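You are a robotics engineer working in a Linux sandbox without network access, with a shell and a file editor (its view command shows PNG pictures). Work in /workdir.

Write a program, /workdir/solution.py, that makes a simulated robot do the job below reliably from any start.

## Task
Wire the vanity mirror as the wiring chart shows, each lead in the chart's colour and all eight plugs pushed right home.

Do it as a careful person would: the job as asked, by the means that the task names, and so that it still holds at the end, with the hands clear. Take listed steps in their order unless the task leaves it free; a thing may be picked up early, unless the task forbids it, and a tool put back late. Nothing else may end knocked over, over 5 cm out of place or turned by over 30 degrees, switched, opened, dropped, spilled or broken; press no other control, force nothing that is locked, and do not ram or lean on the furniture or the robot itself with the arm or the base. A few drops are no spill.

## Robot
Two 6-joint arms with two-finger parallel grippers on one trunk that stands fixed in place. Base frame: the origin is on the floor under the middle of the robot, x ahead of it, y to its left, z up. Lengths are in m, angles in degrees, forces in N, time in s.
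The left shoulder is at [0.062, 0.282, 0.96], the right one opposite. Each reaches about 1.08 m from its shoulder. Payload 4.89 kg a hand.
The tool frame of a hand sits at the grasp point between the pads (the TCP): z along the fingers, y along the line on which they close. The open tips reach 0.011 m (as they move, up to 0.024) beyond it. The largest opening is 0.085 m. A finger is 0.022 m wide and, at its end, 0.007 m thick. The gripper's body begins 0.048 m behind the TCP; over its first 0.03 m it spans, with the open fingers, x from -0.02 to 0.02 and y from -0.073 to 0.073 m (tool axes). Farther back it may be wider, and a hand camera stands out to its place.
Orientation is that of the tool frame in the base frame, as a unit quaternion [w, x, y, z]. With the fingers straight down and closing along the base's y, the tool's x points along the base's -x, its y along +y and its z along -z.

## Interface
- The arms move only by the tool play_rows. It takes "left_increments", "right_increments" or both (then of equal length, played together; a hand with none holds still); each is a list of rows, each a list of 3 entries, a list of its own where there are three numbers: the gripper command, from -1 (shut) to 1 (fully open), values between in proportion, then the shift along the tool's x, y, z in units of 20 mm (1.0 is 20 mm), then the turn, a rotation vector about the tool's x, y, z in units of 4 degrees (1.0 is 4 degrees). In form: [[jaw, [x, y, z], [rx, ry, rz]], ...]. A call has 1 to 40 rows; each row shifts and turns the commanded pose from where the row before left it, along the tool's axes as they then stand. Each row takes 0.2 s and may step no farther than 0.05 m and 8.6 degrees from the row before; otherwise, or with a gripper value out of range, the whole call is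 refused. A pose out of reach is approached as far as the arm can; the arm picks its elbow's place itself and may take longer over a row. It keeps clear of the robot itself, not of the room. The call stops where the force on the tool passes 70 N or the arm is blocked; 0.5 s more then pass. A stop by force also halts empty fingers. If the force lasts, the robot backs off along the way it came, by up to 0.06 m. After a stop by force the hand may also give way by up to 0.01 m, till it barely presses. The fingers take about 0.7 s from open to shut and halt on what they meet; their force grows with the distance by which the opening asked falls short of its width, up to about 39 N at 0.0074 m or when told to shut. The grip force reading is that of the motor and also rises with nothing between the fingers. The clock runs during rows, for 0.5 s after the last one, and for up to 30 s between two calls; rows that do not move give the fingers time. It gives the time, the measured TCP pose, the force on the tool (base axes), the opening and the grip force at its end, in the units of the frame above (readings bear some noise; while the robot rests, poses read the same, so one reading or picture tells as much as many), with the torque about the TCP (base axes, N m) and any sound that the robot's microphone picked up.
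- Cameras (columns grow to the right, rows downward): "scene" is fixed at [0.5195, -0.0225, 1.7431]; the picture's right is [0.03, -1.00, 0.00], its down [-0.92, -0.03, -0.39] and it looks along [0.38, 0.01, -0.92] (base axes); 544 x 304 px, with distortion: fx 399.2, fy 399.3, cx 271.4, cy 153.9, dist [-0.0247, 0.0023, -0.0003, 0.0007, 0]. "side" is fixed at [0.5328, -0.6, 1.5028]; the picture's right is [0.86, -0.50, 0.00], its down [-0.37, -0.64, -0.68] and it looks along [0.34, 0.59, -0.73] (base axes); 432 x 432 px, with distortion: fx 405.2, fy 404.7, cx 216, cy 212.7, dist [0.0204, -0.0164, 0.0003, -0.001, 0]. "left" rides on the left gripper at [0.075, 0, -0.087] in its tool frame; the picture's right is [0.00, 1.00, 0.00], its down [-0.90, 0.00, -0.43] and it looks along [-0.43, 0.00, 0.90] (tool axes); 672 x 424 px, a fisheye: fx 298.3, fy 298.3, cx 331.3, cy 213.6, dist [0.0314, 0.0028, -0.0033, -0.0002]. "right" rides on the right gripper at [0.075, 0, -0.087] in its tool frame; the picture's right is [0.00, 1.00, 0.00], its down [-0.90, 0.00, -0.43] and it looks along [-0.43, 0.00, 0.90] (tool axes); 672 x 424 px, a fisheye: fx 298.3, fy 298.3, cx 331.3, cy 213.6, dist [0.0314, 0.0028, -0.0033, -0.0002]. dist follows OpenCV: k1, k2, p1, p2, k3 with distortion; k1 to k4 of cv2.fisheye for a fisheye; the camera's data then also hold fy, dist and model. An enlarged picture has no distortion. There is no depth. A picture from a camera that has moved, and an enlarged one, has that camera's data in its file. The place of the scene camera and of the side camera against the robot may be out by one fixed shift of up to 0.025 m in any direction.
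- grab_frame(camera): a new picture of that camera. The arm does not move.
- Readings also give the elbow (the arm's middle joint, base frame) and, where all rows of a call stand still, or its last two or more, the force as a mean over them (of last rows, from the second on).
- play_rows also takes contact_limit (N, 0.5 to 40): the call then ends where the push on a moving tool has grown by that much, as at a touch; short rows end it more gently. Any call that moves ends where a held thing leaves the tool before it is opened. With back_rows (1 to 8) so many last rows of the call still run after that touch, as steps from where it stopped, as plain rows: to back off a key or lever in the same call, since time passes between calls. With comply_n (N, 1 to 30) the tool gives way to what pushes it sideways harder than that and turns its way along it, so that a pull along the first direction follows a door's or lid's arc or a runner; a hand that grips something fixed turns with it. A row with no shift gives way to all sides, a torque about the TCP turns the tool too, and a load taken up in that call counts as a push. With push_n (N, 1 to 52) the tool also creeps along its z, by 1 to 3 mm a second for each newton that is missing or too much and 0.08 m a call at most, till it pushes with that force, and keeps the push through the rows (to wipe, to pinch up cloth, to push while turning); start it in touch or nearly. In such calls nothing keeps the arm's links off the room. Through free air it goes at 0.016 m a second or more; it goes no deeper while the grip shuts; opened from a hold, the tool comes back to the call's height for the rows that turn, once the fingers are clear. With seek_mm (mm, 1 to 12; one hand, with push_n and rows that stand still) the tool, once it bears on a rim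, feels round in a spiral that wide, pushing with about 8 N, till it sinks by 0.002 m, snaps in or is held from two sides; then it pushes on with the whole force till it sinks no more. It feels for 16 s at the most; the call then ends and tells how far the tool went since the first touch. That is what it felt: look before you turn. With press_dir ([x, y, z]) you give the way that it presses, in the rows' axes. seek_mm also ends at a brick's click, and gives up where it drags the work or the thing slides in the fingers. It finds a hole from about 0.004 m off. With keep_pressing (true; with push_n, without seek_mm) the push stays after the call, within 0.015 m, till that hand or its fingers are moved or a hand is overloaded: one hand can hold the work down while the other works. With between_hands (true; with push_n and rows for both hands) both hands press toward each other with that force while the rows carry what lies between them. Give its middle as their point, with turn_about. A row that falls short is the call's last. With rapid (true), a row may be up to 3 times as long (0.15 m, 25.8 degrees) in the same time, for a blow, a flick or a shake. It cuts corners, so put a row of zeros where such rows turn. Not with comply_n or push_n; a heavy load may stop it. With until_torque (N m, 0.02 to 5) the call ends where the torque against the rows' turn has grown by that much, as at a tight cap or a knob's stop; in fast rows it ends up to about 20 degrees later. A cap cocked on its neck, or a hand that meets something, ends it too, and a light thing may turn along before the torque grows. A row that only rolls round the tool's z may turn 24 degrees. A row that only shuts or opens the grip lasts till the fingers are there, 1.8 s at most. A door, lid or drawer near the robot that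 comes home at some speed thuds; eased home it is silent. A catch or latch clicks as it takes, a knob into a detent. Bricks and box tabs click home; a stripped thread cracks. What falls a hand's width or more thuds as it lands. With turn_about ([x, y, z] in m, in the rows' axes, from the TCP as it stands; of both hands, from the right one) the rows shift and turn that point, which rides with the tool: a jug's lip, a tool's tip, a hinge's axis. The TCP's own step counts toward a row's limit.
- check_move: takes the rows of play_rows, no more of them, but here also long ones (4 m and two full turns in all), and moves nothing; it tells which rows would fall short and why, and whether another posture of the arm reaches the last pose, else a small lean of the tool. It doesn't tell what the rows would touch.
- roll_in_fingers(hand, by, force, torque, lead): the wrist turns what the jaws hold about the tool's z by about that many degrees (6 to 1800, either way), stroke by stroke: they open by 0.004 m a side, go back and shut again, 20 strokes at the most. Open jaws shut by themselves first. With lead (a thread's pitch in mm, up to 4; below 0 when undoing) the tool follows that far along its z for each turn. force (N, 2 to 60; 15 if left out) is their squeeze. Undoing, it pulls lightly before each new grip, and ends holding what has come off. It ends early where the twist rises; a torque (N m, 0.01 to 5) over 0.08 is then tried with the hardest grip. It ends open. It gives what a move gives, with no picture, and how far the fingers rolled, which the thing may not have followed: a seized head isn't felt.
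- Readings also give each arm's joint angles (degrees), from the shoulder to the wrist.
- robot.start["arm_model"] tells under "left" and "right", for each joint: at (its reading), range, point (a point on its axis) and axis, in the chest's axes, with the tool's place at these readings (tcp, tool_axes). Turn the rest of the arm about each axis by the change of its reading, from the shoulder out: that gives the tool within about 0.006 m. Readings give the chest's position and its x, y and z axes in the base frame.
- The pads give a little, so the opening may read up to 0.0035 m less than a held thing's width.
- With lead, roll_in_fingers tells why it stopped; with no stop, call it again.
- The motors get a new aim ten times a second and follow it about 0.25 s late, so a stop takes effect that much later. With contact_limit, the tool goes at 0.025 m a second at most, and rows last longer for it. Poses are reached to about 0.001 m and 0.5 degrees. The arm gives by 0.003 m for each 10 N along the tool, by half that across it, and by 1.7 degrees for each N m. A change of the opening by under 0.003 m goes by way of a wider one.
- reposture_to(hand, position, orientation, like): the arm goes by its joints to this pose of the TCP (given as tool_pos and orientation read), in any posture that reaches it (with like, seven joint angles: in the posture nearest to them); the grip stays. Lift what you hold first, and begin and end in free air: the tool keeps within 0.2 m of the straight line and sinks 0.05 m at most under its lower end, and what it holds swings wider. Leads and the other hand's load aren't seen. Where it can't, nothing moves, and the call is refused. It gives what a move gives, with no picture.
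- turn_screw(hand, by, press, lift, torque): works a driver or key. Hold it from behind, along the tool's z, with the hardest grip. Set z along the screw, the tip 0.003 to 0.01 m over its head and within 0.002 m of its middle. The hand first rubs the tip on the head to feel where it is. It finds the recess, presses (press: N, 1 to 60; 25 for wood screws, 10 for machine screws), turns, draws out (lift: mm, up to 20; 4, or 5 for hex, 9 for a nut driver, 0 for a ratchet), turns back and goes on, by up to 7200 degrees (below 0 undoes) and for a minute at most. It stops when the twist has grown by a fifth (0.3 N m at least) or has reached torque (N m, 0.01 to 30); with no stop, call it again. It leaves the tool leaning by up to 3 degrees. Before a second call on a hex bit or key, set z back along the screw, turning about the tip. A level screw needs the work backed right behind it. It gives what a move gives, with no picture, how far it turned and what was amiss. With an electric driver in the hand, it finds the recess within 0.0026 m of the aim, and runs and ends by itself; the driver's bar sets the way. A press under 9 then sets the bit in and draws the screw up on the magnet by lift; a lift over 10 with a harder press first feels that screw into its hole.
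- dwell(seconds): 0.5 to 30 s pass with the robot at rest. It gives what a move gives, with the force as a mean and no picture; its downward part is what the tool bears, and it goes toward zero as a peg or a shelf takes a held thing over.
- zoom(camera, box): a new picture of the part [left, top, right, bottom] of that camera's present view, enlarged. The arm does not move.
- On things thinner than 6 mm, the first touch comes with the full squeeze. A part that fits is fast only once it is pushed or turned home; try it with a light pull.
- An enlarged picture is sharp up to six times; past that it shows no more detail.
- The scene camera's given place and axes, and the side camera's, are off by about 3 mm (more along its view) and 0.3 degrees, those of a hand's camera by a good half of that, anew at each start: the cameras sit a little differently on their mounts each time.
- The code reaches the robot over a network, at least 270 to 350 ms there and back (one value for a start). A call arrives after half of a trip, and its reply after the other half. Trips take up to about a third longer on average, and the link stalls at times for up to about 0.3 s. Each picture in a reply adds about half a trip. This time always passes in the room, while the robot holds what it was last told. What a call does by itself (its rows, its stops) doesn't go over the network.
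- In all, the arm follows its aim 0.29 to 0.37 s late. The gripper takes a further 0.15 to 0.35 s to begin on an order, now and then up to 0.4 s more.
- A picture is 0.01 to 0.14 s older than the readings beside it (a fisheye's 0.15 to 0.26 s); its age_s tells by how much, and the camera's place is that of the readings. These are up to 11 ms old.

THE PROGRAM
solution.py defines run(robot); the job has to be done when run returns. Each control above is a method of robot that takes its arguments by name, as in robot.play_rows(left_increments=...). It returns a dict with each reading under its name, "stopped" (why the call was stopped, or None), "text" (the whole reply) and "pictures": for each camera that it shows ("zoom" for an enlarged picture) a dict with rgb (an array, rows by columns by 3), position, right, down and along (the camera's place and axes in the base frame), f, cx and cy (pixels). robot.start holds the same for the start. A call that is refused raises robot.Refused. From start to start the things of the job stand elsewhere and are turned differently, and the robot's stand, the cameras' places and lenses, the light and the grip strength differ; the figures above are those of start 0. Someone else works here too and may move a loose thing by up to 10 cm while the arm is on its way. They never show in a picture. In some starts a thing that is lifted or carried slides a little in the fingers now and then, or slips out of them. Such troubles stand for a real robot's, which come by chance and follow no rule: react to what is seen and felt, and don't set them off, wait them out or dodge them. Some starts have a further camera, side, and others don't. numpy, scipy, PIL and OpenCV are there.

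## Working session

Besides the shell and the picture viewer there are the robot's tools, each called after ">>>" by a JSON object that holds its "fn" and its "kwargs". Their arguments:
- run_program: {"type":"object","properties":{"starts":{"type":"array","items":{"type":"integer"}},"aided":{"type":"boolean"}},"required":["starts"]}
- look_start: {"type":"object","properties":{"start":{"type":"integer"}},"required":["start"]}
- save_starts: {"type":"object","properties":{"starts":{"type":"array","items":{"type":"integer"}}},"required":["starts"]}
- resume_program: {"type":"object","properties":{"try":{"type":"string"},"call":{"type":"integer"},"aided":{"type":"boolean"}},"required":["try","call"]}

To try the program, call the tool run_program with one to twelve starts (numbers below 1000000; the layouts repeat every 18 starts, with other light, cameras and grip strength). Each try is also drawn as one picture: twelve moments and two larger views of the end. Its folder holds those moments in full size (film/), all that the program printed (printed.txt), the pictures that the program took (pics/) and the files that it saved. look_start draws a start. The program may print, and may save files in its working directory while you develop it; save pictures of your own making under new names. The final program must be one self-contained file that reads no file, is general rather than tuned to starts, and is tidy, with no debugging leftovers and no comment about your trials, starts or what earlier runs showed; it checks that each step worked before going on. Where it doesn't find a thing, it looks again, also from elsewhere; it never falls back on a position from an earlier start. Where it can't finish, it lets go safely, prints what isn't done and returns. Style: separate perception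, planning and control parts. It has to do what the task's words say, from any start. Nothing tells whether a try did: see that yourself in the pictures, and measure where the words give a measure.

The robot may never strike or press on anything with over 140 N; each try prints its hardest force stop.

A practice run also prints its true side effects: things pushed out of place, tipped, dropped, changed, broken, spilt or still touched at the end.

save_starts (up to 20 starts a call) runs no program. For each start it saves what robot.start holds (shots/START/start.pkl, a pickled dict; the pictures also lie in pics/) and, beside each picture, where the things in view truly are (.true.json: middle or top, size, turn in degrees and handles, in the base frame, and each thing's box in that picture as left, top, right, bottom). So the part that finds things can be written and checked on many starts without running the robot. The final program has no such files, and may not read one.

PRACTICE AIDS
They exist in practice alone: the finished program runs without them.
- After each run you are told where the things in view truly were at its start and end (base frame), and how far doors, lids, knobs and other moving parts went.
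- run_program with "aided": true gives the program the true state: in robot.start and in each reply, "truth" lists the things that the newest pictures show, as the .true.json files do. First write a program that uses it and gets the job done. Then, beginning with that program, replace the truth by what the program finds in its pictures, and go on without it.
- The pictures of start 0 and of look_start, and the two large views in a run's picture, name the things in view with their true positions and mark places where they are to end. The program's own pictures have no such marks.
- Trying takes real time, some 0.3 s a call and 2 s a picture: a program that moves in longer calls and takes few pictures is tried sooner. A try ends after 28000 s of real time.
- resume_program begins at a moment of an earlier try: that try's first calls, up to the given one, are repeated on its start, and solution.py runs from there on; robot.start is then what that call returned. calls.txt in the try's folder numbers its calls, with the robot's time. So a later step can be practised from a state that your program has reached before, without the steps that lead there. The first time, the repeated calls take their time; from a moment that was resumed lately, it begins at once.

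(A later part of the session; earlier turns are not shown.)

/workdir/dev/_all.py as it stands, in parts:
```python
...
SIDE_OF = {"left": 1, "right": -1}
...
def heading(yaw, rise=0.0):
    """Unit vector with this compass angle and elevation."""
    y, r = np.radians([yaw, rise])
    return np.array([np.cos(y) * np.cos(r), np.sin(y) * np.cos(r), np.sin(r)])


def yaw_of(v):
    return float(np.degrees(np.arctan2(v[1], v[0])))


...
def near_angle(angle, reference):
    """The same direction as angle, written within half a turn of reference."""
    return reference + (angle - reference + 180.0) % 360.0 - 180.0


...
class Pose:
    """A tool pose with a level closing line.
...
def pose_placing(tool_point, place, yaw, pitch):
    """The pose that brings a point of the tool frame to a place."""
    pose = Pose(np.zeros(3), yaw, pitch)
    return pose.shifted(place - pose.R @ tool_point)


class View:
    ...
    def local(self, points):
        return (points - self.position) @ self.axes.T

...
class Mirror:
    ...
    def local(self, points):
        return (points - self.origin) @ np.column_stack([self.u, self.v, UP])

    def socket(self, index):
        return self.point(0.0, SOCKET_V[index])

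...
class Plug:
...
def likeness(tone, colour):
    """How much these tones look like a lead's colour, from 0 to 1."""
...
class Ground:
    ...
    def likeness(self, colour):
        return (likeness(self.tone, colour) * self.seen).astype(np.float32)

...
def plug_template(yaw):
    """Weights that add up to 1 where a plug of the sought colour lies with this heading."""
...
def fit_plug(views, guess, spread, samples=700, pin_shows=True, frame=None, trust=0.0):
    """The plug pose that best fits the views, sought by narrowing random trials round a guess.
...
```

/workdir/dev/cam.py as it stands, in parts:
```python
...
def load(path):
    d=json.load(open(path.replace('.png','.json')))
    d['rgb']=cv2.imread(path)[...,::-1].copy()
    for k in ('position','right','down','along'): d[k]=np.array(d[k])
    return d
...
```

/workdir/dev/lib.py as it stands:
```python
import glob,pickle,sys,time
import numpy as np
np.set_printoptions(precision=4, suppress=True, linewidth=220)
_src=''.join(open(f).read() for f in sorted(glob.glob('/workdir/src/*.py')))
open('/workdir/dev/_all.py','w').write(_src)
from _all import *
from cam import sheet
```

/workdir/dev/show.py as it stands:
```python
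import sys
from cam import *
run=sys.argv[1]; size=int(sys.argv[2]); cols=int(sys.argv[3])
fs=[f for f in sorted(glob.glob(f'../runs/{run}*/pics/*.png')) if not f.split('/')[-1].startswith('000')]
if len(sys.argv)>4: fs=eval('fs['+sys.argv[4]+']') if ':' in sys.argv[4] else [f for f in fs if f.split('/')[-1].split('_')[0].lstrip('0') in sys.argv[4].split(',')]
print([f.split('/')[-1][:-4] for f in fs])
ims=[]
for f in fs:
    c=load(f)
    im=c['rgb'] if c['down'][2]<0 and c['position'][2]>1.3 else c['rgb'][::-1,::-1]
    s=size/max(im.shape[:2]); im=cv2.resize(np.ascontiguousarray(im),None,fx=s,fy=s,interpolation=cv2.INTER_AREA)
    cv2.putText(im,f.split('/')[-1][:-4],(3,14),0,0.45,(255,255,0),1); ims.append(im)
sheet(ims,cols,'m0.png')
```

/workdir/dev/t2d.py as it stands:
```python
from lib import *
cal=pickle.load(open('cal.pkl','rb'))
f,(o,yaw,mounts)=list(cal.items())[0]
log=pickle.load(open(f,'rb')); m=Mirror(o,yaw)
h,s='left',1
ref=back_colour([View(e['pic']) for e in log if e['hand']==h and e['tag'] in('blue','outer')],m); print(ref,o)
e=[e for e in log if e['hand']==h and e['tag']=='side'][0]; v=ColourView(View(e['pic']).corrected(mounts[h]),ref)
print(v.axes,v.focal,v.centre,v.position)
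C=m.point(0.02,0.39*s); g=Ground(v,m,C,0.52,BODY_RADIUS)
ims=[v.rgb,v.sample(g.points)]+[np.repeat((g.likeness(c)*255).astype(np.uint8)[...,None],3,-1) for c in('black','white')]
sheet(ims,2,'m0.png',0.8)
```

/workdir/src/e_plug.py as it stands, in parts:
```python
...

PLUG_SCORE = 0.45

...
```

View /workdir/dev/m0.png

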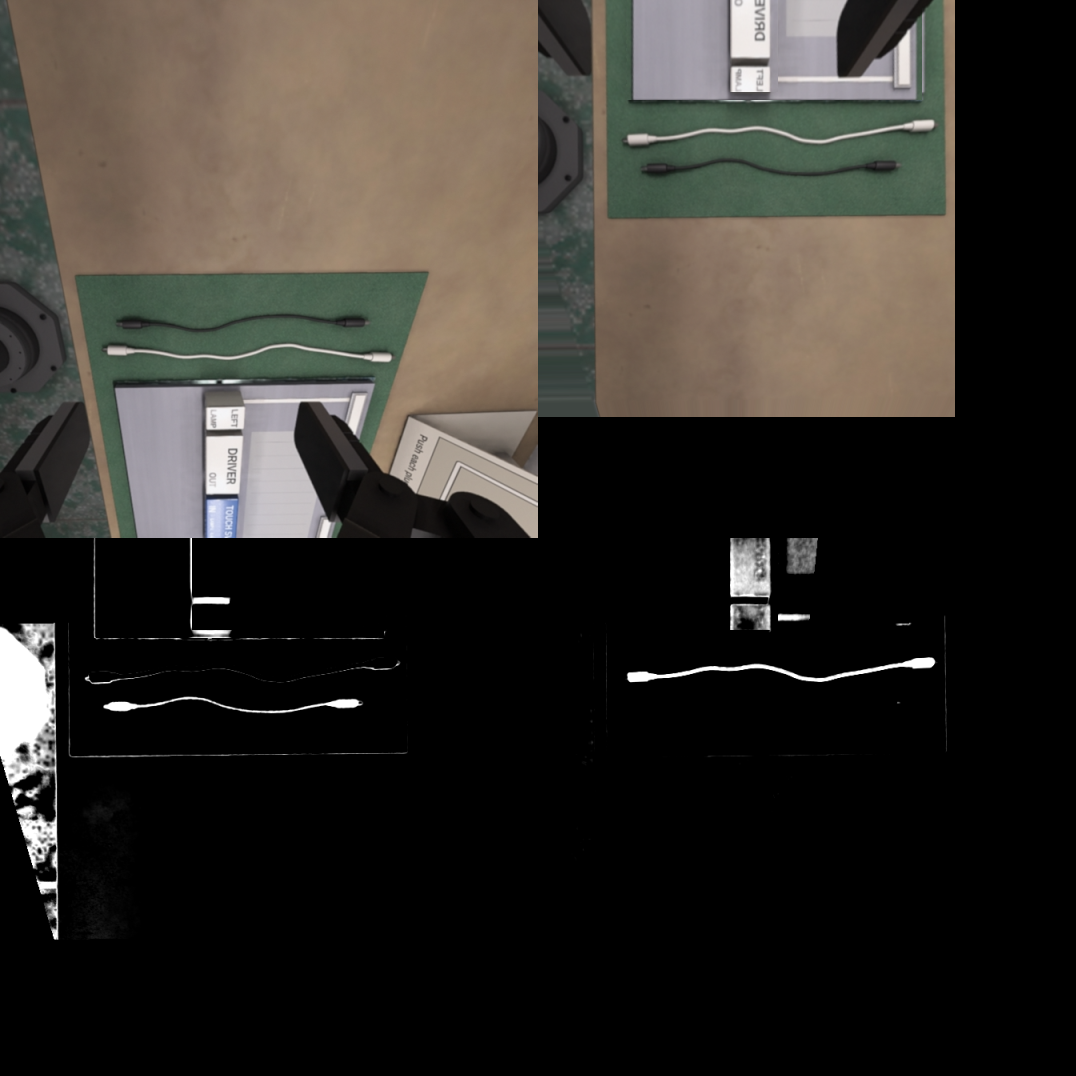

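```bash
cd /workdir/dev; cat >> t2d.py <<'E'
for colour in ('black','white'):
    image=g.likeness(colour); yaws=np.arange(0,360,10)
    match = np.array([cv2.filter2D(image, -1, plug_template(yaw), borderType=cv2.BORDER_CONSTANT) for yaw in yaws])
    best=match.max(0)
    peaks = np.argwhere((best > 0.3) & (best == cv2.dilate(best, np.ones((19, 19), np.uint8))))
    for r,c in sorted(peaks,key=lambda p:-best[tuple(p)])[:6]:
        ax=heading(m.yaw+yaws[match[:,r,c].argmax()])
        out=[fit_plug([v],Plug(colour,g.points[r,c],w*ax),(0.003, 0.0015, 0.0, 6.0, 0.0),300) for w in (1,-1)]
        print(colour,r,c,best[r,c],yaws[match[:,r,c].argmax()],[round(o.score,2) for o in out],out[0].centre)
print([(t['name'],t['centre']) for t in e['truth'] if 'plug' in t['name']])
E
python t2d.py
```

```text
[173. 168. 178.] [ 0.7621 -0.029   0.7747]
[[ 1.     -0.0048  0.0069]
 [-0.0073 -0.9034  0.429 ]
 [ 0.0041 -0.429  -0.9034]] [370.9 370.9] [239.7 448.5] [0.7409 0.432  1.1117]
black 207 434 0.9897327 0 [0.43, 0.35] [0.9491 0.3102 0.7492]
black 210 148 0.9742601 180 [0.4, 0.34] [0.667  0.31   0.7492]
black 78 271 0.93262583 0 [0.25, 0.23] [0.7842 0.1809 0.8032]
black 78 253 0.8631339 180 [0.28, 0.25] [0.7712 0.1814 0.8032]
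black 119 273 0.7822974 0 [0.28, 0.24] [0.786  0.2242 0.7632]
black 119 256 0.7299221 180 [0.27, 0.23] [0.7716 0.2236 0.7632]
white 173 124 1.0 180 [0.55, 0.4] [0.6435 0.2735 0.7492]
white 173 125 1.0 180 [0.55, 0.4] [0.6436 0.2735 0.7492]
white 173 126 1.0 180 [0.55, 0.4] [0.6435 0.2735 0.7492]
white 157 480 0.99403834 0 [0.53, 0.39] [0.997  0.2607 0.7492]
white 99 328 0.7142281 0 [0.11, 0.17] [0.8423 0.1972 0.7632]
white 162 275 0.604074 0 [0.2, 0.19] [0.7901 0.2638 0.7492]
[('black plug', [0.666, 0.309, 0.749]), ('black plug', [0.948, 0.309, 0.749]), ('white plug', [0.643, 0.273, 0.749]), ('white plug', [0.994, 0.26, 0.749]), ('red plug', [0.643, -0.321, 0.749]), ('red plug', [0.904, -0.419, 0.749]), ('white plug', [0.649, -0.381, 0.749]), ('white plug', [0.999, -0.358, 0.749])]
```

```bash
cd /workdir/dev; sed -i 's/^PLUG_SCORE = 0.45/PLUG_SCORE = 0.3/' ../src/e_plug.py; time python t2.py
```

```text
1 l  | b 0.43(2,0) 0.40(1,0) L285  | w 0.55(1,0) 0.53(3,0) L330  9.2s
1 r  | r 0.69(1,0) 0.66(1,0) 0.37(63,-11)* 0.33(26,-7)* 0.30(133,21)* L279  | w 0.59(1,0) 0.54(2,0) L330 UNDER 11.0s
10 l  | b 0.52(1,0) 0.50(1,0) L282  | w 0.68(1,0) 0.64(1,0) 0.42(223,-68)* L0  9.0s
10 r  | r 0.73(1,0) 0.73(1,0) 0.33(33,-8)* 0.32(100,2)* L282  | w 0.66(1,0) 0.62(1,0) 0.32(44,-11)* L6  9.6s
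11 l  | b 0.44(1,0) 0.42(1,0) L279  | w 0.42(1,2) L330  10.0s
11 r  | r 0.70(2,1) L279 UNDER | w 0.59(2,-1) 0.56(3,0) L330  9.9s
12 l  | b 0.56(2,0) 0.50(2,0) L282  | w 0.68(1,0) 0.68(3,0) 0.46(234,-78)* L330  8.9s
12 r  | r 0.75(1,0) 0.75(1,0) 0.33(107,10)* 0.32(35,-4)* L279  | w 0.71(1,0) 0.66(1,1) 0.44(90,29)* 0.35(140,6)* 0.33(171,5)* 0.30(88,-5)* L0  8.3s
14 l  | b 0.53(1,0) 0.52(1,0) L279  | w 0.68(1,0) 0.67(2,0) 0.46(219,72)* 0.38(170,17)* L330  9.5s
14 r  | r 0.72(2,1) 0.71(1,0) 0.39(15,15)* 0.32(112,16)* L279  | w 0.61(1,0) 0.57(4,0) 0.31(10,13)* L330  8.2s
15 l  | b 0.54(1,0) 0.53(1,0) 0.31(161,10)* L0  | w 0.72(1,0) 0.65(2,0) 0.42(249,-65)* 0.37(208,5)* 0.32(198,35)* L0  10.0s
15 r  | r 0.76(1,0) 0.76(1,0) 0.34(108,13)* L282  | w 0.73(1,0) 0.68(1,0) 0.39(125,-18)* 0.37(178,4)* L0  9.9s
16 l  | b 0.61(1,0) 0.60(1,0) 0.40(172,0)* 0.37(160,-4)* 0.30(212,6)* L0  | w 0.69(2,0) 0.67(1,0) 0.41(237,-76)* 0.31(182,4)* L0  8.9s
16 r  | r 0.75(2,0) 0.74(0,0) L285  | w 0.66(1,0) 0.61(2,0) L330  10.4s
17 l  | b 0.50(1,0) 0.49(0,0) L285  | w 0.64(0,0) 0.62(2,0) L330  10.5s
17 r  | r 0.76(1,0) 0.74(1,0) L279  | w 0.72(1,0) 0.64(0,0) 0.34(169,21)* 0.31(219,0)* L0  9.1s
3 l  | b 0.59(3,0) 0.48(1,0) L273  | w 0.64(0,0) 0.63(1,0) 0.37(237,-84)* 0.31(156,74)* L330  10.0s
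3 r  | r 0.69(0,0) 0.37(101,-17)* 0.34(46,-16)* 0.34(113,-5)* 0.33(96,5)* L207  | w 0.62(1,0) 0.61(0,0) L330 UNDER 9.6s
4 l  | b 0.55(1,0) 0.54(1,0) L282  | w 0.62(0,0) 0.50(2,0) L330  7.5s
4 r  | r 0.74(1,1) 0.73(1,0) 0.39(15,6)* 0.37(25,0)* 0.36(25,-2)* 0.35(92,6)* 0.34(136,14)* L282 UNDER | w 0.68(1,0) 0.66(0,0) 0.33(67,-13)* L3  9.3s
5 l  | b 0.49(2,0) 0.46(1,0) L282  | w 0.61(2,0) 0.60(1,0) L330  10.6s
5 r  | r 0.74(1,0) 0.73(2,0) 0.36(25,0)* 0.34(106,8)* L285  | w 0.67(2,0) 0.65(1,0) 0.37(52,37)* 0.33(154,12)* L48  9.8s
[-0.27 -0.17  0.19  0.81 -3.49  0.76] [0.96 1.05 0.56 0.95 0.8  0.06] [-2.46 -1.75 -0.72 -0.87 -4.59  0.5 ] [ 1.21  1.89  1.41  2.35 -0.7   0.79]
[-0.34  0.    0.49 -0.42 -4.26  0.85] [1.31 1.14 0.39 0.62 1.08 0.01] [-2.41 -1.18 -0.09 -1.49 -7.36  0.84] [ 1.    2.25  1.    0.71 -3.27  0.86]
[-0.12  0.03  0.32  1.57 -3.62  0.62] [0.48 0.73 0.44 0.35 0.68 0.02] [-0.75 -1.57 -0.66  1.14 -4.57  0.61] [ 0.64  1.02  1.07  2.06 -2.25  0.66]
real	3m32.450s
user	3m17.188s
sys	0m15.466s
```

View /workdir/dev/m0.png

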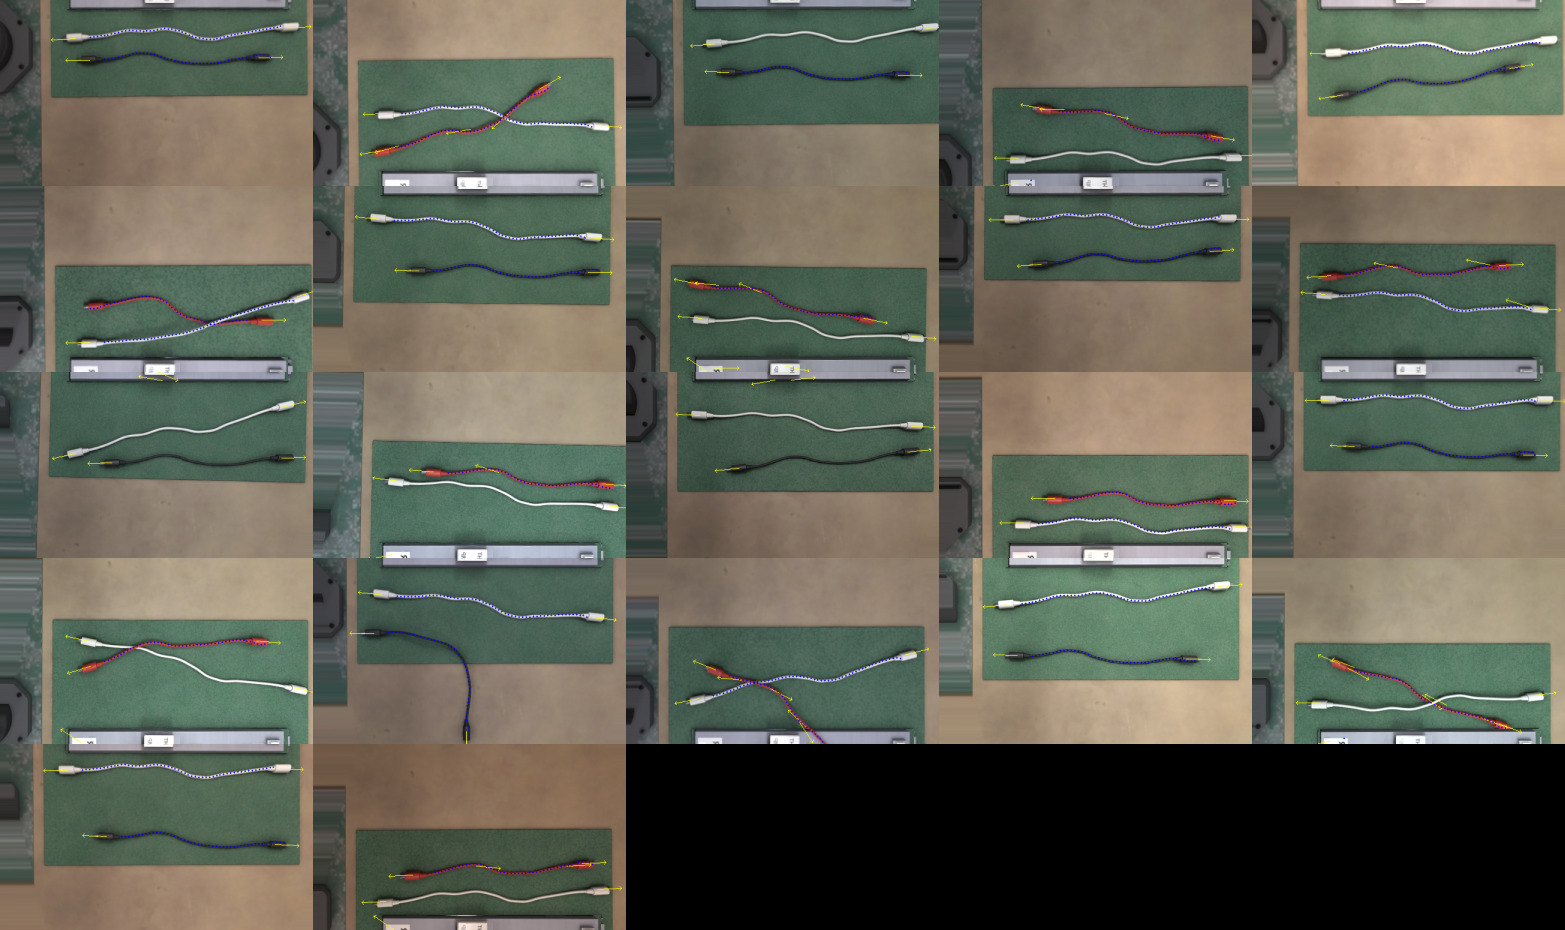

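```bash
cd /workdir/dev; python - <<'E'
import pickle,numpy as np
s=pickle.load(open('../shots/0/start.pkl','rb'))
print([k for k in s]); 
import pprint; pprint.pprint(s['arm_model'],width=200,compact=True)
print(s['chest position'],s['chest axes'],s['stopped'])
E
cat base.py; grep -h -i -m12 -E "stopped|heard" ../runs/00[5-8]*/printed.txt | cut -c1-400 | head -30
```

```text
['stopped', 'text', 'time_s', 'left_tool_pos', 'left_orientation', 'left_force', 'left_ft_torque', 'left_opening', 'left_grasp_force', 'left_joint angles', 'left_elbow', 'right_tool_pos', 'right_orientation', 'right_force', 'right_ft_torque', 'right_opening', 'right_grasp_force', 'right_joint angles', 'right_elbow', 'chest position', 'chest axes', 'pictures', 'arm_model']
{'left': {'at': [-0.91, 10.64, 0.0, 90.52, 101.16, 89.98, -0.92],
          'axis': [[0.0, 0.0, -1.0], [-0.0158, 0.9999, 0.0], [0.0, 0.0, 0.0], [-0.0158, 0.9999, 0.0], [0.0158, -0.9999, 0.0], [0.9999, 0.0158, 0.0002], [-0.0002, 0.0003, 1.0]],
          'point': [[0.06, 0.42, 0.0], [0.0622, 0.282, 0.0], [0.0622, 0.282, 0.0], [0.1385, 0.4142, 0.4177], [0.5231, 0.4203, 0.3419], [0.5251, 0.2934, 0.3419], [0.6251, 0.2949, 0.2419]],
          'range': [[-170.0, 170.0], [-95.0, 112.0], [0.0, 0.0], [2.0, 164.0], [-66.0, 273.0], [-170.0, 170.0], [-175.0, 175.0]],
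          'slides': [False, False, False, False, False, False, False],
          'tcp': [0.6251, 0.2949, 0.0999],
          'tool_axes': [[-1.0, 0.0002, -0.0002], [0.0002, 1.0, -0.0003], [0.0002, -0.0003, -1.0]]},
 'right': {'at': [10.04, 0.62, 0.0, 96.37, 97.02, 89.96, 10.08],
           'axis': [[0.0, 0.0, 1.0], [-0.1744, 0.9847, 0.0], [0.0, 0.0, 0.0], [-0.1744, 0.9847, 0.0], [0.1744, -0.9847, 0.0], [-0.9847, -0.1744, -0.0006], [0.0005, 0.0007, -1.0]],
           'point': [[0.06, -0.42, 0.0], [0.0359, -0.2841, 0.0], [0.0359, -0.2841, 0.0], [0.0633, -0.4123, 0.425], [0.4464, -0.3445, 0.3773], [0.4243, -0.2194, 0.3773], [0.5228, -0.2019, 0.2774]],
           'range': [[-170.0, 170.0], [-95.0, 112.0], [0.0, 0.0], [2.0, 164.0], [-66.0, 273.0], [-170.0, 170.0], [-175.0, 175.0]],
           'slides': [False, False, False, False, False, False, False],
           'tcp': [0.5229, -0.2018, 0.1353],
           'tool_axes': [[-1.0, 0.0006, -0.0005], [0.0006, 1.0, 0.0007], [0.0005, 0.0007, -1.0]]}}
[-0.0002, -0.0002, 0.9601] [[1.0, -0.0004, 0.0], [0.0004, 1.0, 0.0], [0.0, 0.0, 1.0]] None
import numpy as np, cv2, pickle, time
from scipy.spatial.transform import Rotation as Rot
np.set_printoptions(precision=4, suppress=True, linewidth=200)
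def quat_R(q):
    return Rot.from_quat([q[1], q[2], q[3], q[0]]).as_matrix()
DOWN = np.diag([-1.0, 1.0, -1.0])
def tool_R(yaw=0.0, pitch=0.0):
    return Rot.from_euler('z', yaw, degrees=True).as_matrix() @ Rot.from_euler('y', -pitch, degrees=True).as_matrix() @ DOWN
def jaw_for(w): return w/0.085*2-1
class Arm:
    def __init__(s, robot, side, state):
        s.robot, s.side, s.state = robot, side, state
        s.jaw = 1.0
    @property
    def p(s): return np.array(s.state['last'][s.side + '_tool_pos'])
    @property
    def R(s): return quat_R(s.state['last'][s.side + '_orientation'])
    def rows(s, p0, R0, p1, R1, step=0.04, turn=7.0, jaw=None):
        rv = Rot.from_matrix(R0.T @ R1).as_rotvec()
        n = max(1, int(np.ceil(max(np.linalg.norm(p1 - p0) / step, np.degrees(np.linalg.norm(rv)) / turn))))
        out = []; R = R0
        for i in range(n):
            out.append([s.jaw if jaw is None else jaw, (R.T @ (p1 - p0) / n / 0.02).tolist(), (np.degrees(rv) / n / 4).tolist()])
            R = R @ Rot.from_rotvec(rv / n).as_matrix()
        return out
    def still(s,n): return [[s.jaw,[0,0,0],[0,0,0]]]*n
    def play(s, rows, **kw):
        for i in range(0, len(rows), 40):
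            r = s.robot.play_rows(**{s.side + '_increments': rows[i:i + 40]}, **kw)
            s.state['last'] = r
        return r
    def rep(s,tag='',p=None,R=None):
        r=s.state['last']
        e='' if p is None else f'err {np.round((s.p-p)*1000,1)} {np.round(np.degrees(Rot.from_matrix(s.R @ R.T).as_rotvec()),1)}'
        print(s.side, tag, s.p, e, r['stopped'], 'F',r[s.side+'_force'], 'open',r[s.side+'_opening'], r[s.side+'_grasp_force'],'j7',r[s.side+'_joint angles'][6], 't', r['time_s'], {k:v for k,v in r.items() if k not in s.robot.start and 'joints allow' not in k})
    def go(s, p, R=None, step=0.04, turn=7.0, n=0, fix=0, **kw):
        R = s.R if R is None else R
        p=np.array(p,float)
        r = s.play(s.rows(s.p, s.R, p, R, step, turn)+s.still(n), **kw)
        for k in range(fix):
            if np.linalg.norm(s.p-p)<0.0005: break
            r = s.play(s.rows(s.p, s.R, p, R, step, turn)+s.still(1), **kw)
        s.rep('go',p,R)
        return r
    def grip(s,j):
        s.jaw=j; s.play(s.still(1)); s.play(s.still(2)); s.rep('grip')
    def wait(s,t=1):
        s.state['last']=s.robot.dwell(seconds=t); s.rep('wait')
def truth(r,name):
    for t in r.get('truth',[]):
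        if name in t['name']: print('   ',t['name'],t['centre'],t.get('yaw'),t.get('tilt'))
  push [0.7929 0.0318 0.7951] [-2.8, 0.3, 0.5] stopped in row 23 (left hand): the force on the tool changed by as much as was asked; the commanded pose now lies on the row's line, as far along as the tool got 50.9 {'heard': 'snap', 'stopped in row 23 (left hand)': "the force on the tool changed by as much as was asked; the commanded pose now lies on the row's line, as far along as the tool got"}
  back [0.7728 0.0306 0.7946] [-1.0, 0.2, -0.1] None 55.7 {'heard': 'pop'}
  push [0.7934 0.0321 0.7954] [-0.8, -0.8, 0.1] stopped in row 25 (left hand): the force on the tool changed by as much as was asked; the commanded pose now lies on the row's line, as far along as the tool got 67.1 {'heard': 'snap', 'stopped in row 25 (left hand)': "the force on the tool changed by as much as was asked; the commanded pose now lies on the row's line, as far along as the tool got"}
  back [0.7731 0.0324 0.795 ] [0.2, 0.4, 1.0] None 72.0 {'heard': 'pop'}
  push [0.7931 0.032  0.7951] [-1.9, 0.8, 1.8] stopped in row 24 (left hand): the force on the tool changed by as much as was asked; the commanded pose now lies on the row's line, as far along as the tool got 83.0 {'heard': 'snap', 'stopped in row 24 (left hand)': "the force on the tool changed by as much as was asked; the commanded pose now lies on the row's line, as far along as the tool got"}
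  back [0.7737 0.0316 0.7936] [-0.2, 0.4, 0.0] None 88.0 {'heard': 'pop'}
  push [0.7934 0.032  0.7954] [0.0, -2.2, -0.9] stopped in row 24 (left hand): the force on the tool changed by as much as was asked; the commanded pose now lies on the row's line, as far along as the tool got 97.9 {'heard': 'snap', 'stopped in row 24 (left hand)': "the force on the tool changed by as much as was asked; the commanded pose now lies on the row's line, as far along as the tool got"}
  back [0.774  0.0337 0.7943] [-0.3, 0.9, 0.0] None 102.7 {'heard': 'pop'}
  push [0.7932 0.0319 0.7962] [-0.9, -0.5, 0.1] stopped in row 24 (left hand): the force on the tool changed by as much as was asked; the commanded pose now lies on the row's line, as far along as the tool got 112.7 {'heard': 'snap', 'stopped in row 24 (left hand)': "the force on the tool changed by as much as was asked; the commanded pose now lies on the row's line, as far along as the tool got"}
  back [0.7739 0.032  0.7971] [-0.6, 0.3, 0.0] None 117.6 {'heard': 'pop'}
seek [0.7943 0.0321 0.7973] [-2.0, 0.1, 0.1] stopped in row 10 (left hand): it sank and bears again, or is held from two sides; the commanded pose is now the measured one 127.6 {'the left tool went since the first touch': [0.0076, -0.0002, 0.0009], 'heard': 'snap', 'stopped in row 10 (left hand)': 'it sank and bears again, or is held from two sides; the commanded pose is now the measured one'}
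```

```bash
cd /workdir/dev; ls ../runs/007_start0/pics ../runs/006_start0/pics ../runs/005_start0/pics | grep png | tr '\n' ' '; python show.py 006 480 3
```

```text
000_left.png 000_right.png 000_scene.png 000_side.png 009_zoom.png 014_zoom.png 018_zoom.png 020_zoom.png 021_left.png 022_zoom.png 025_zoom.png 027_zoom.png 030_zoom.png 032_zoom.png 033_zoom.png 034_left.png 035_left.png 041_zoom.png 048_zoom.png 054_zoom.png 060_zoom.png 067_zoom.png 070_zoom.png 072_zoom.png 083_zoom.png 100_zoom.png 106_zoom.png 108_left.png 110_left.png 112_zoom.png 114_left.png 115_zoom.png 118_zoom.png ['035_left', '041_zoom', '048_zoom', '054_zoom', '060_zoom', '067_zoom', '070_zoom']
```

View /workdir/dev/m0.png

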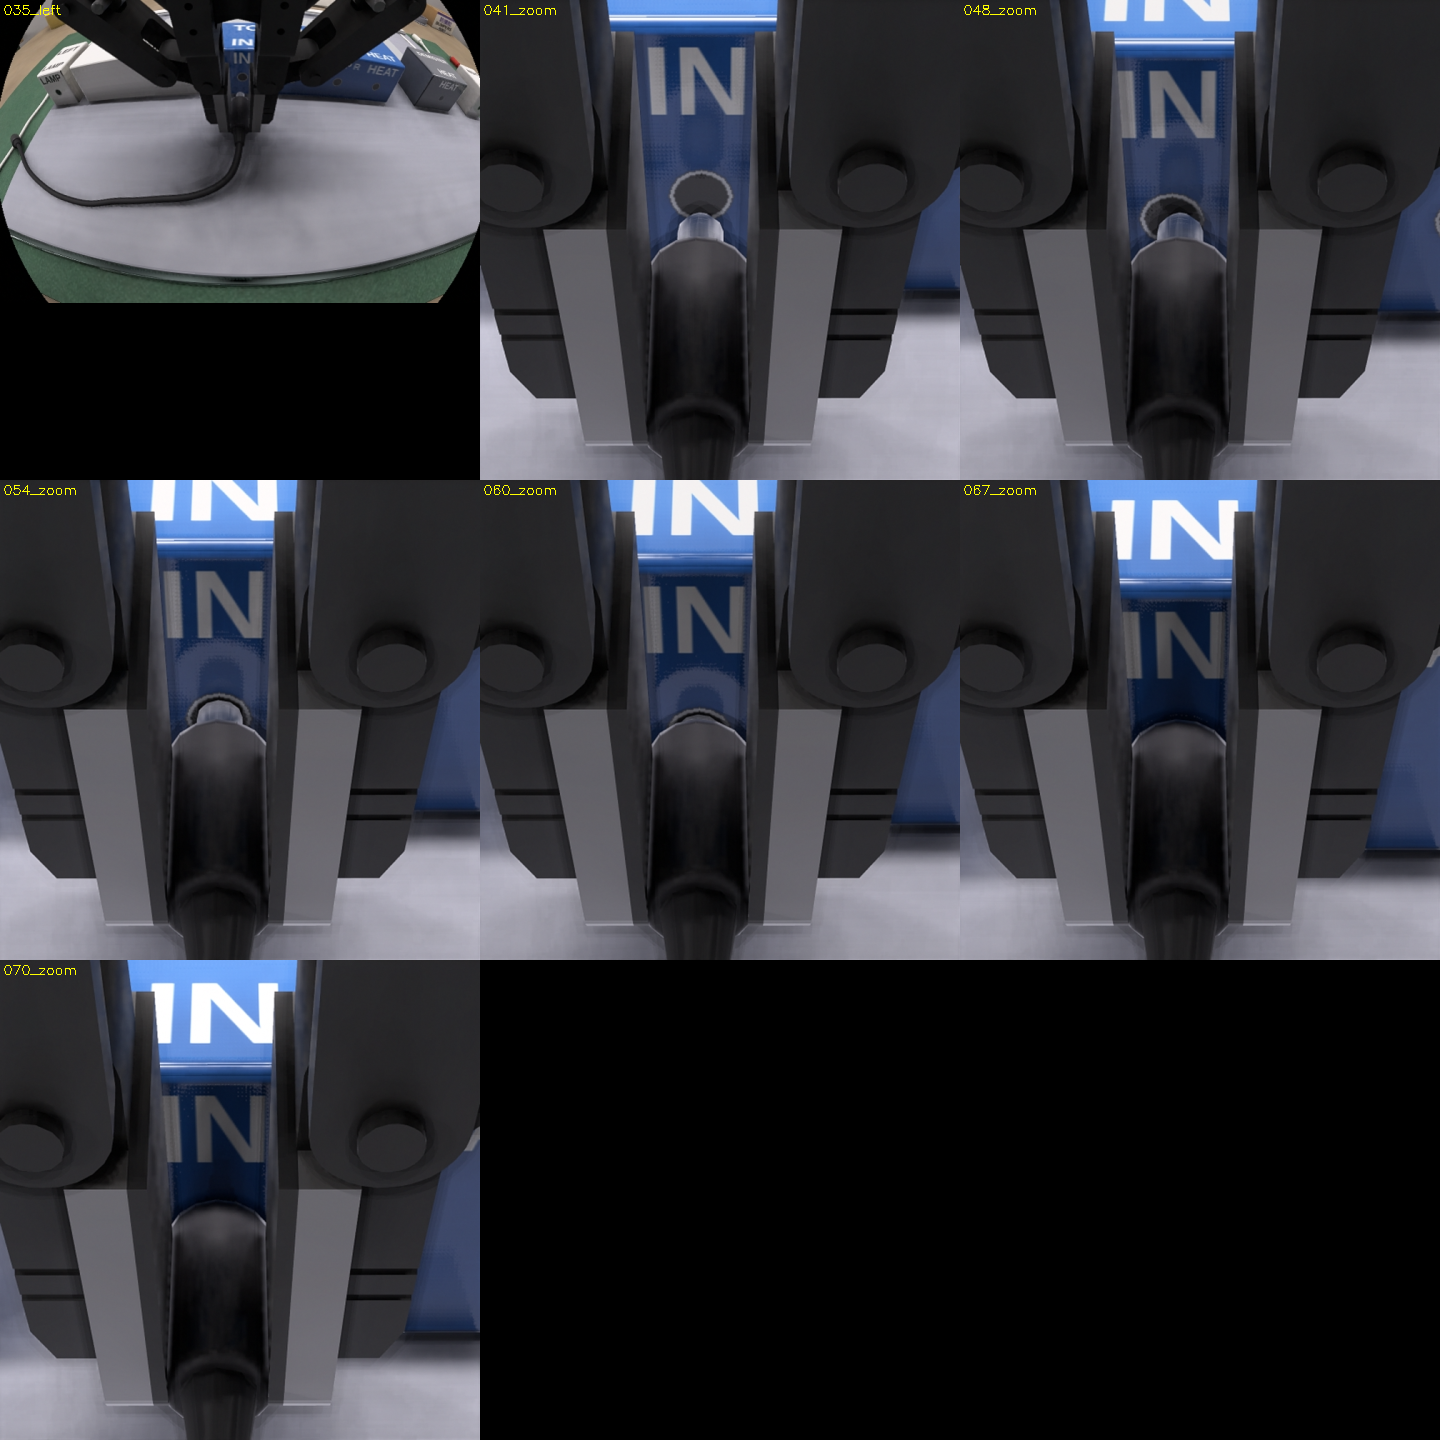

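```bash
cd /workdir/dev; cat > ../src/f_plan.py <<'E'
# ----------------------------------------------------------------------------
# Planning
# ----------------------------------------------------------------------------

class Reach:
    """One arm's joints, to tell which poses it can take."""
    MARGIN = np.array([4.0, 4.0, 12.0, 4.0, 4.0, 2.0])      # the elbow must not go quite straight

    def __init__(self, start, hand):
        model, chest, frame = start["arm_model"][hand], np.array(start["chest position"]), np.array(start["chest axes"])
        joints = [i for i, axis in enumerate(model["axis"]) if any(axis)]
        self.at, self.range = np.array(model["at"])[joints], np.array(model["range"])[joints]
        self.points = chest + np.array(model["point"])[joints] @ frame
        self.axes = np.array(model["axis"])[joints] @ frame
        self.tcp, self.R = chest + model["tcp"] @ frame, (model["tool_axes"] @ frame).T
        self.side = SIDE_OF[hand]
        self.yaw = self.tool_yaw(self.R, self.at)

    def tool_yaw(self, R, angles):
        """The tool's yaw, counted on as far as the wrist has turned."""
        return near_angle(yaw_of(R[:, 1]) - 90.0, self.side * (angles[-1] - angles[0]))

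    def forward(self, angles):
        """The tool's place and axes, and how each joint moves them."""
        shift, turn, points, axes = np.zeros(3), np.eye(3), [], []
        for point, axis, angle in zip(self.points, self.axes, np.radians(angles - self.at)):
            points.append(shift + turn @ point)
            axes.append(turn @ axis)
            turn = turn @ cv2.Rodrigues(axis * angle)[0]
            shift = points[-1] - turn @ point
        tcp = shift + turn @ self.tcp
        return tcp, turn @ self.R, np.hstack([np.cross(axes, tcp - np.array(points)), axes]).T

    def allows(self, *poses):
        return all(self.solves(pose) for pose in poses)

    def solves(self, pose):
        angles, R = self.at.copy(), pose.R
        angles[-1] += self.side * (pose.yaw - self.yaw)
        for _ in range(25):
            tcp, now, jacobian = self.forward(angles)
            miss = np.concatenate([pose.p - tcp, cv2.Rodrigues(R @ now.T)[0].ravel()])
            if np.abs(miss).max() < 0.001:
                return bool(np.all((angles > self.range[:, 0] + self.MARGIN) & (angles < self.range[:, 1] - self.MARGIN)))
            step = np.degrees(np.linalg.solve(jacobian.T @ jacobian + 1e-4 * np.eye(6), jacobian.T @ miss))
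            angles += step * min(1.0, 25.0 / np.abs(step).max())
        return False
E
cat > t3.py <<'E'
from lib import *
import json
for k in range(18):
    s=pickle.load(open(f'../shots/{k}/start.pkl','rb'))
    tr=[]
    for f in glob.glob(f'../shots/{k}/pics/*.true.json'):
        d=json.load(open(f)); tr+=d if isinstance(d,list) else d.get('things',d.get('truth'))
    mm=[t for t in tr if 'mirror' in t['name']]
    if not mm: print(k,'no mirror',set(t['name'] for t in tr)); continue
    M=np.array(mm[0]['centre']); m=Mirror(np.array([M[0]-0.055,M[1],0.7745]),0.0)
    R={h:Reach(s,h) for h in SIDE_OF}; line=''
    for h,sd in SIDE_OF.items():
        line+=' '+h[0]+':'
        for i in range(8):
            ok=[p for p in (6,15,25,35) if R[h].allows(pose_placing(np.array([0,0,0.019]),m.socket(i)-[0.008,0,0],0,p))]
            line+=' %2s'%(ok[0] if ok else '-')
        vs=[v for v in np.arange(0.1,-0.3,-0.01) if R[h].allows(Pose(m.point(-0.1,v*sd,0.05),-90*sd,6))]
        line+=' v>%.2f'%min(vs)
    pl={(t['name'][0],tuple(t['centre'])):t for t in tr if 'plug' in t['name']}
    ne=''
    for (c,p),t in pl.items():
        l=m.local(np.array(p))
        if l[0]<0.03:
            sd=int(np.sign(l[1])); h='left' if sd>0 else 'right'; yaw=near_angle(near_angle(2*(t['yaw']+90),0)/2+180,-180*sd)
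            d=[d for d in range(0,90,2) if R[h].allows(Pose(np.array(p)+[0,0,0.02],yaw+d*sd,6))]
            ne+=' %s(%.2f,%.2f)%d+%s'%(c,l[0],l[1],yaw,d[0] if d else '-')
    print('%2d'%k,M[:2],line,ne)
E
time python t3.py
```

```text
0 no mirror {'red plug', 'white plug', 'white lead', 'red lead', 'black plug', 'black lead'}
 1 [ 0.817 -0.029]  l:  6  6  6  6  6  6  6 25 v>-0.26 r:  6  6  6  6  6  6  6  6 v>-0.29  b(-0.10,0.34)-180+10 w(-0.12,0.30)-182+10 r(-0.12,-0.29)171+2 w(-0.11,-0.35)179+16
 2 [0.803 0.041]  l:  6  6  6  6  6  6  6  6 v>-0.29 r: 25  6  6  6  6  6  6  6 v>-0.26  b(-0.06,0.36)-181+20 w(-0.11,0.31)-179+14 r(-0.08,-0.36)175+6 w(-0.11,-0.31)176+2
 3 [ 0.824 -0.045]  l:  6  6  6  6  6  6  6 25 v>-0.24 r:  6  6  6  6  6  6  6  6 v>-0.29  b(-0.14,0.36)-180+12 b(0.01,0.53)-270+- w(-0.12,0.30)-174+0 r(-0.09,-0.35)202+40 w(-0.12,-0.31)168+2
 4 [ 0.875 -0.023]  l:  6  6  6  6  6  6 15 35 v>-0.21 r: 25  6  6  6  6  6  6  6 v>-0.26  b(-0.11,0.40)-179+16 w(-0.13,0.32)-185+14 r(-0.09,-0.36)203+40 w(-0.12,-0.30)181+12
5 no mirror {'red plug', 'white plug', 'white lead', 'red lead', 'black plug', 'black lead'}
 6 [ 0.86  -0.094]  l:  6  6  6  6  6  6 25  - v>-0.16 r:  6  6  6  6  6  6  6  6 v>-0.29  b(-0.06,0.35)-180+6 w(-0.10,0.32)-185+8 r(-0.07,-0.39)181+26 w(-0.11,-0.31)172+10
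 7 [ 0.815 -0.046]  l:  6  6  6  6  6  6  6 25 v>-0.25 r:  6  6  6  6  6  6  6  6 v>-0.29  b(-0.09,0.38)-179+12 w(-0.12,0.30)-177+2 r(-0.10,-0.35)181+20 w(-0.11,-0.30)179+14
 8 [ 0.811 -0.04 ]  l:  6  6  6  6  6  6  6 25 v>-0.25 r:  6  6  6  6  6  6  6  6 v>-0.29  b(-0.09,0.35)-185+16 w(-0.10,0.32)-182+10 r(-0.11,-0.36)172+12 w(-0.12,-0.30)182+16
 9 [ 0.81  -0.026]  l:  6  6  6  6  6  6  6 15 v>-0.27 r:  6  6  6  6  6  6  6  6 v>-0.29  b(-0.08,0.35)-182+14 w(-0.11,0.29)-180+6 r(-0.06,-0.40)185+26 w(-0.10,-0.28)176+6
10 [ 0.803 -0.176]  l:  6  6  6  6  6 15 35  - v>-0.13 r:  6  6  6  6  6  6  6  6 v>-0.29  b(-0.07,0.36)-179+0 w(-0.09,0.31)-184+0 r(-0.06,-0.36)190+40 w(-0.10,-0.28)180+26
11 no mirror {'red plug', 'white plug', 'white lead', 'red lead', 'black plug', 'black lead'}
12 no mirror {'red plug', 'white plug', 'white lead', 'red lead', 'black plug', 'black lead'}
13 [ 0.81  -0.045]  l:  6  6  6  6  6  6  6 25 v>-0.25 r:  6  6  6  6  6  6  6  6 v>-0.29  b(-0.06,0.36)-178+10 w(-0.12,0.32)-180+8 r(-0.07,-0.39)189+32 w(-0.11,-0.31)181+16
14 [ 0.82  -0.077]  l:  6  6  6  6  6  6 15 35 v>-0.21 r:  6  6  6  6  6  6  6  6 v>-0.29  b(-0.07,0.37)-184+14 w(-0.11,0.30)-180+2 r(-0.11,-0.39)176+22 w(-0.12,-0.36)183+26
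15 no mirror {'red plug', 'white plug', 'white lead', 'red lead', 'black plug', 'black lead'}
16 [0.81  0.031]  l:  6  6  6  6  6  6  6  6 v>-0.29 r: 15  6  6  6  6  6  6  6 v>-0.26  b(-0.05,0.40)-186+28 w(-0.11,0.31)-177+12 r(-0.05,-0.33)181+10 w(-0.10,-0.29)181+6
17 [ 0.81  -0.084]  l:  6  6  6  6  6  6 15 35 v>-0.21 r:  6  6  6  6  6  6  6  6 v>-0.29  b(-0.07,0.37)-177+4 w(-0.11,0.29)-180+0 r(-0.09,-0.36)162+6 w(-0.09,-0.40)192+40
real	0m15.366s
user	0m15.241s
sys	0m0.204s
```

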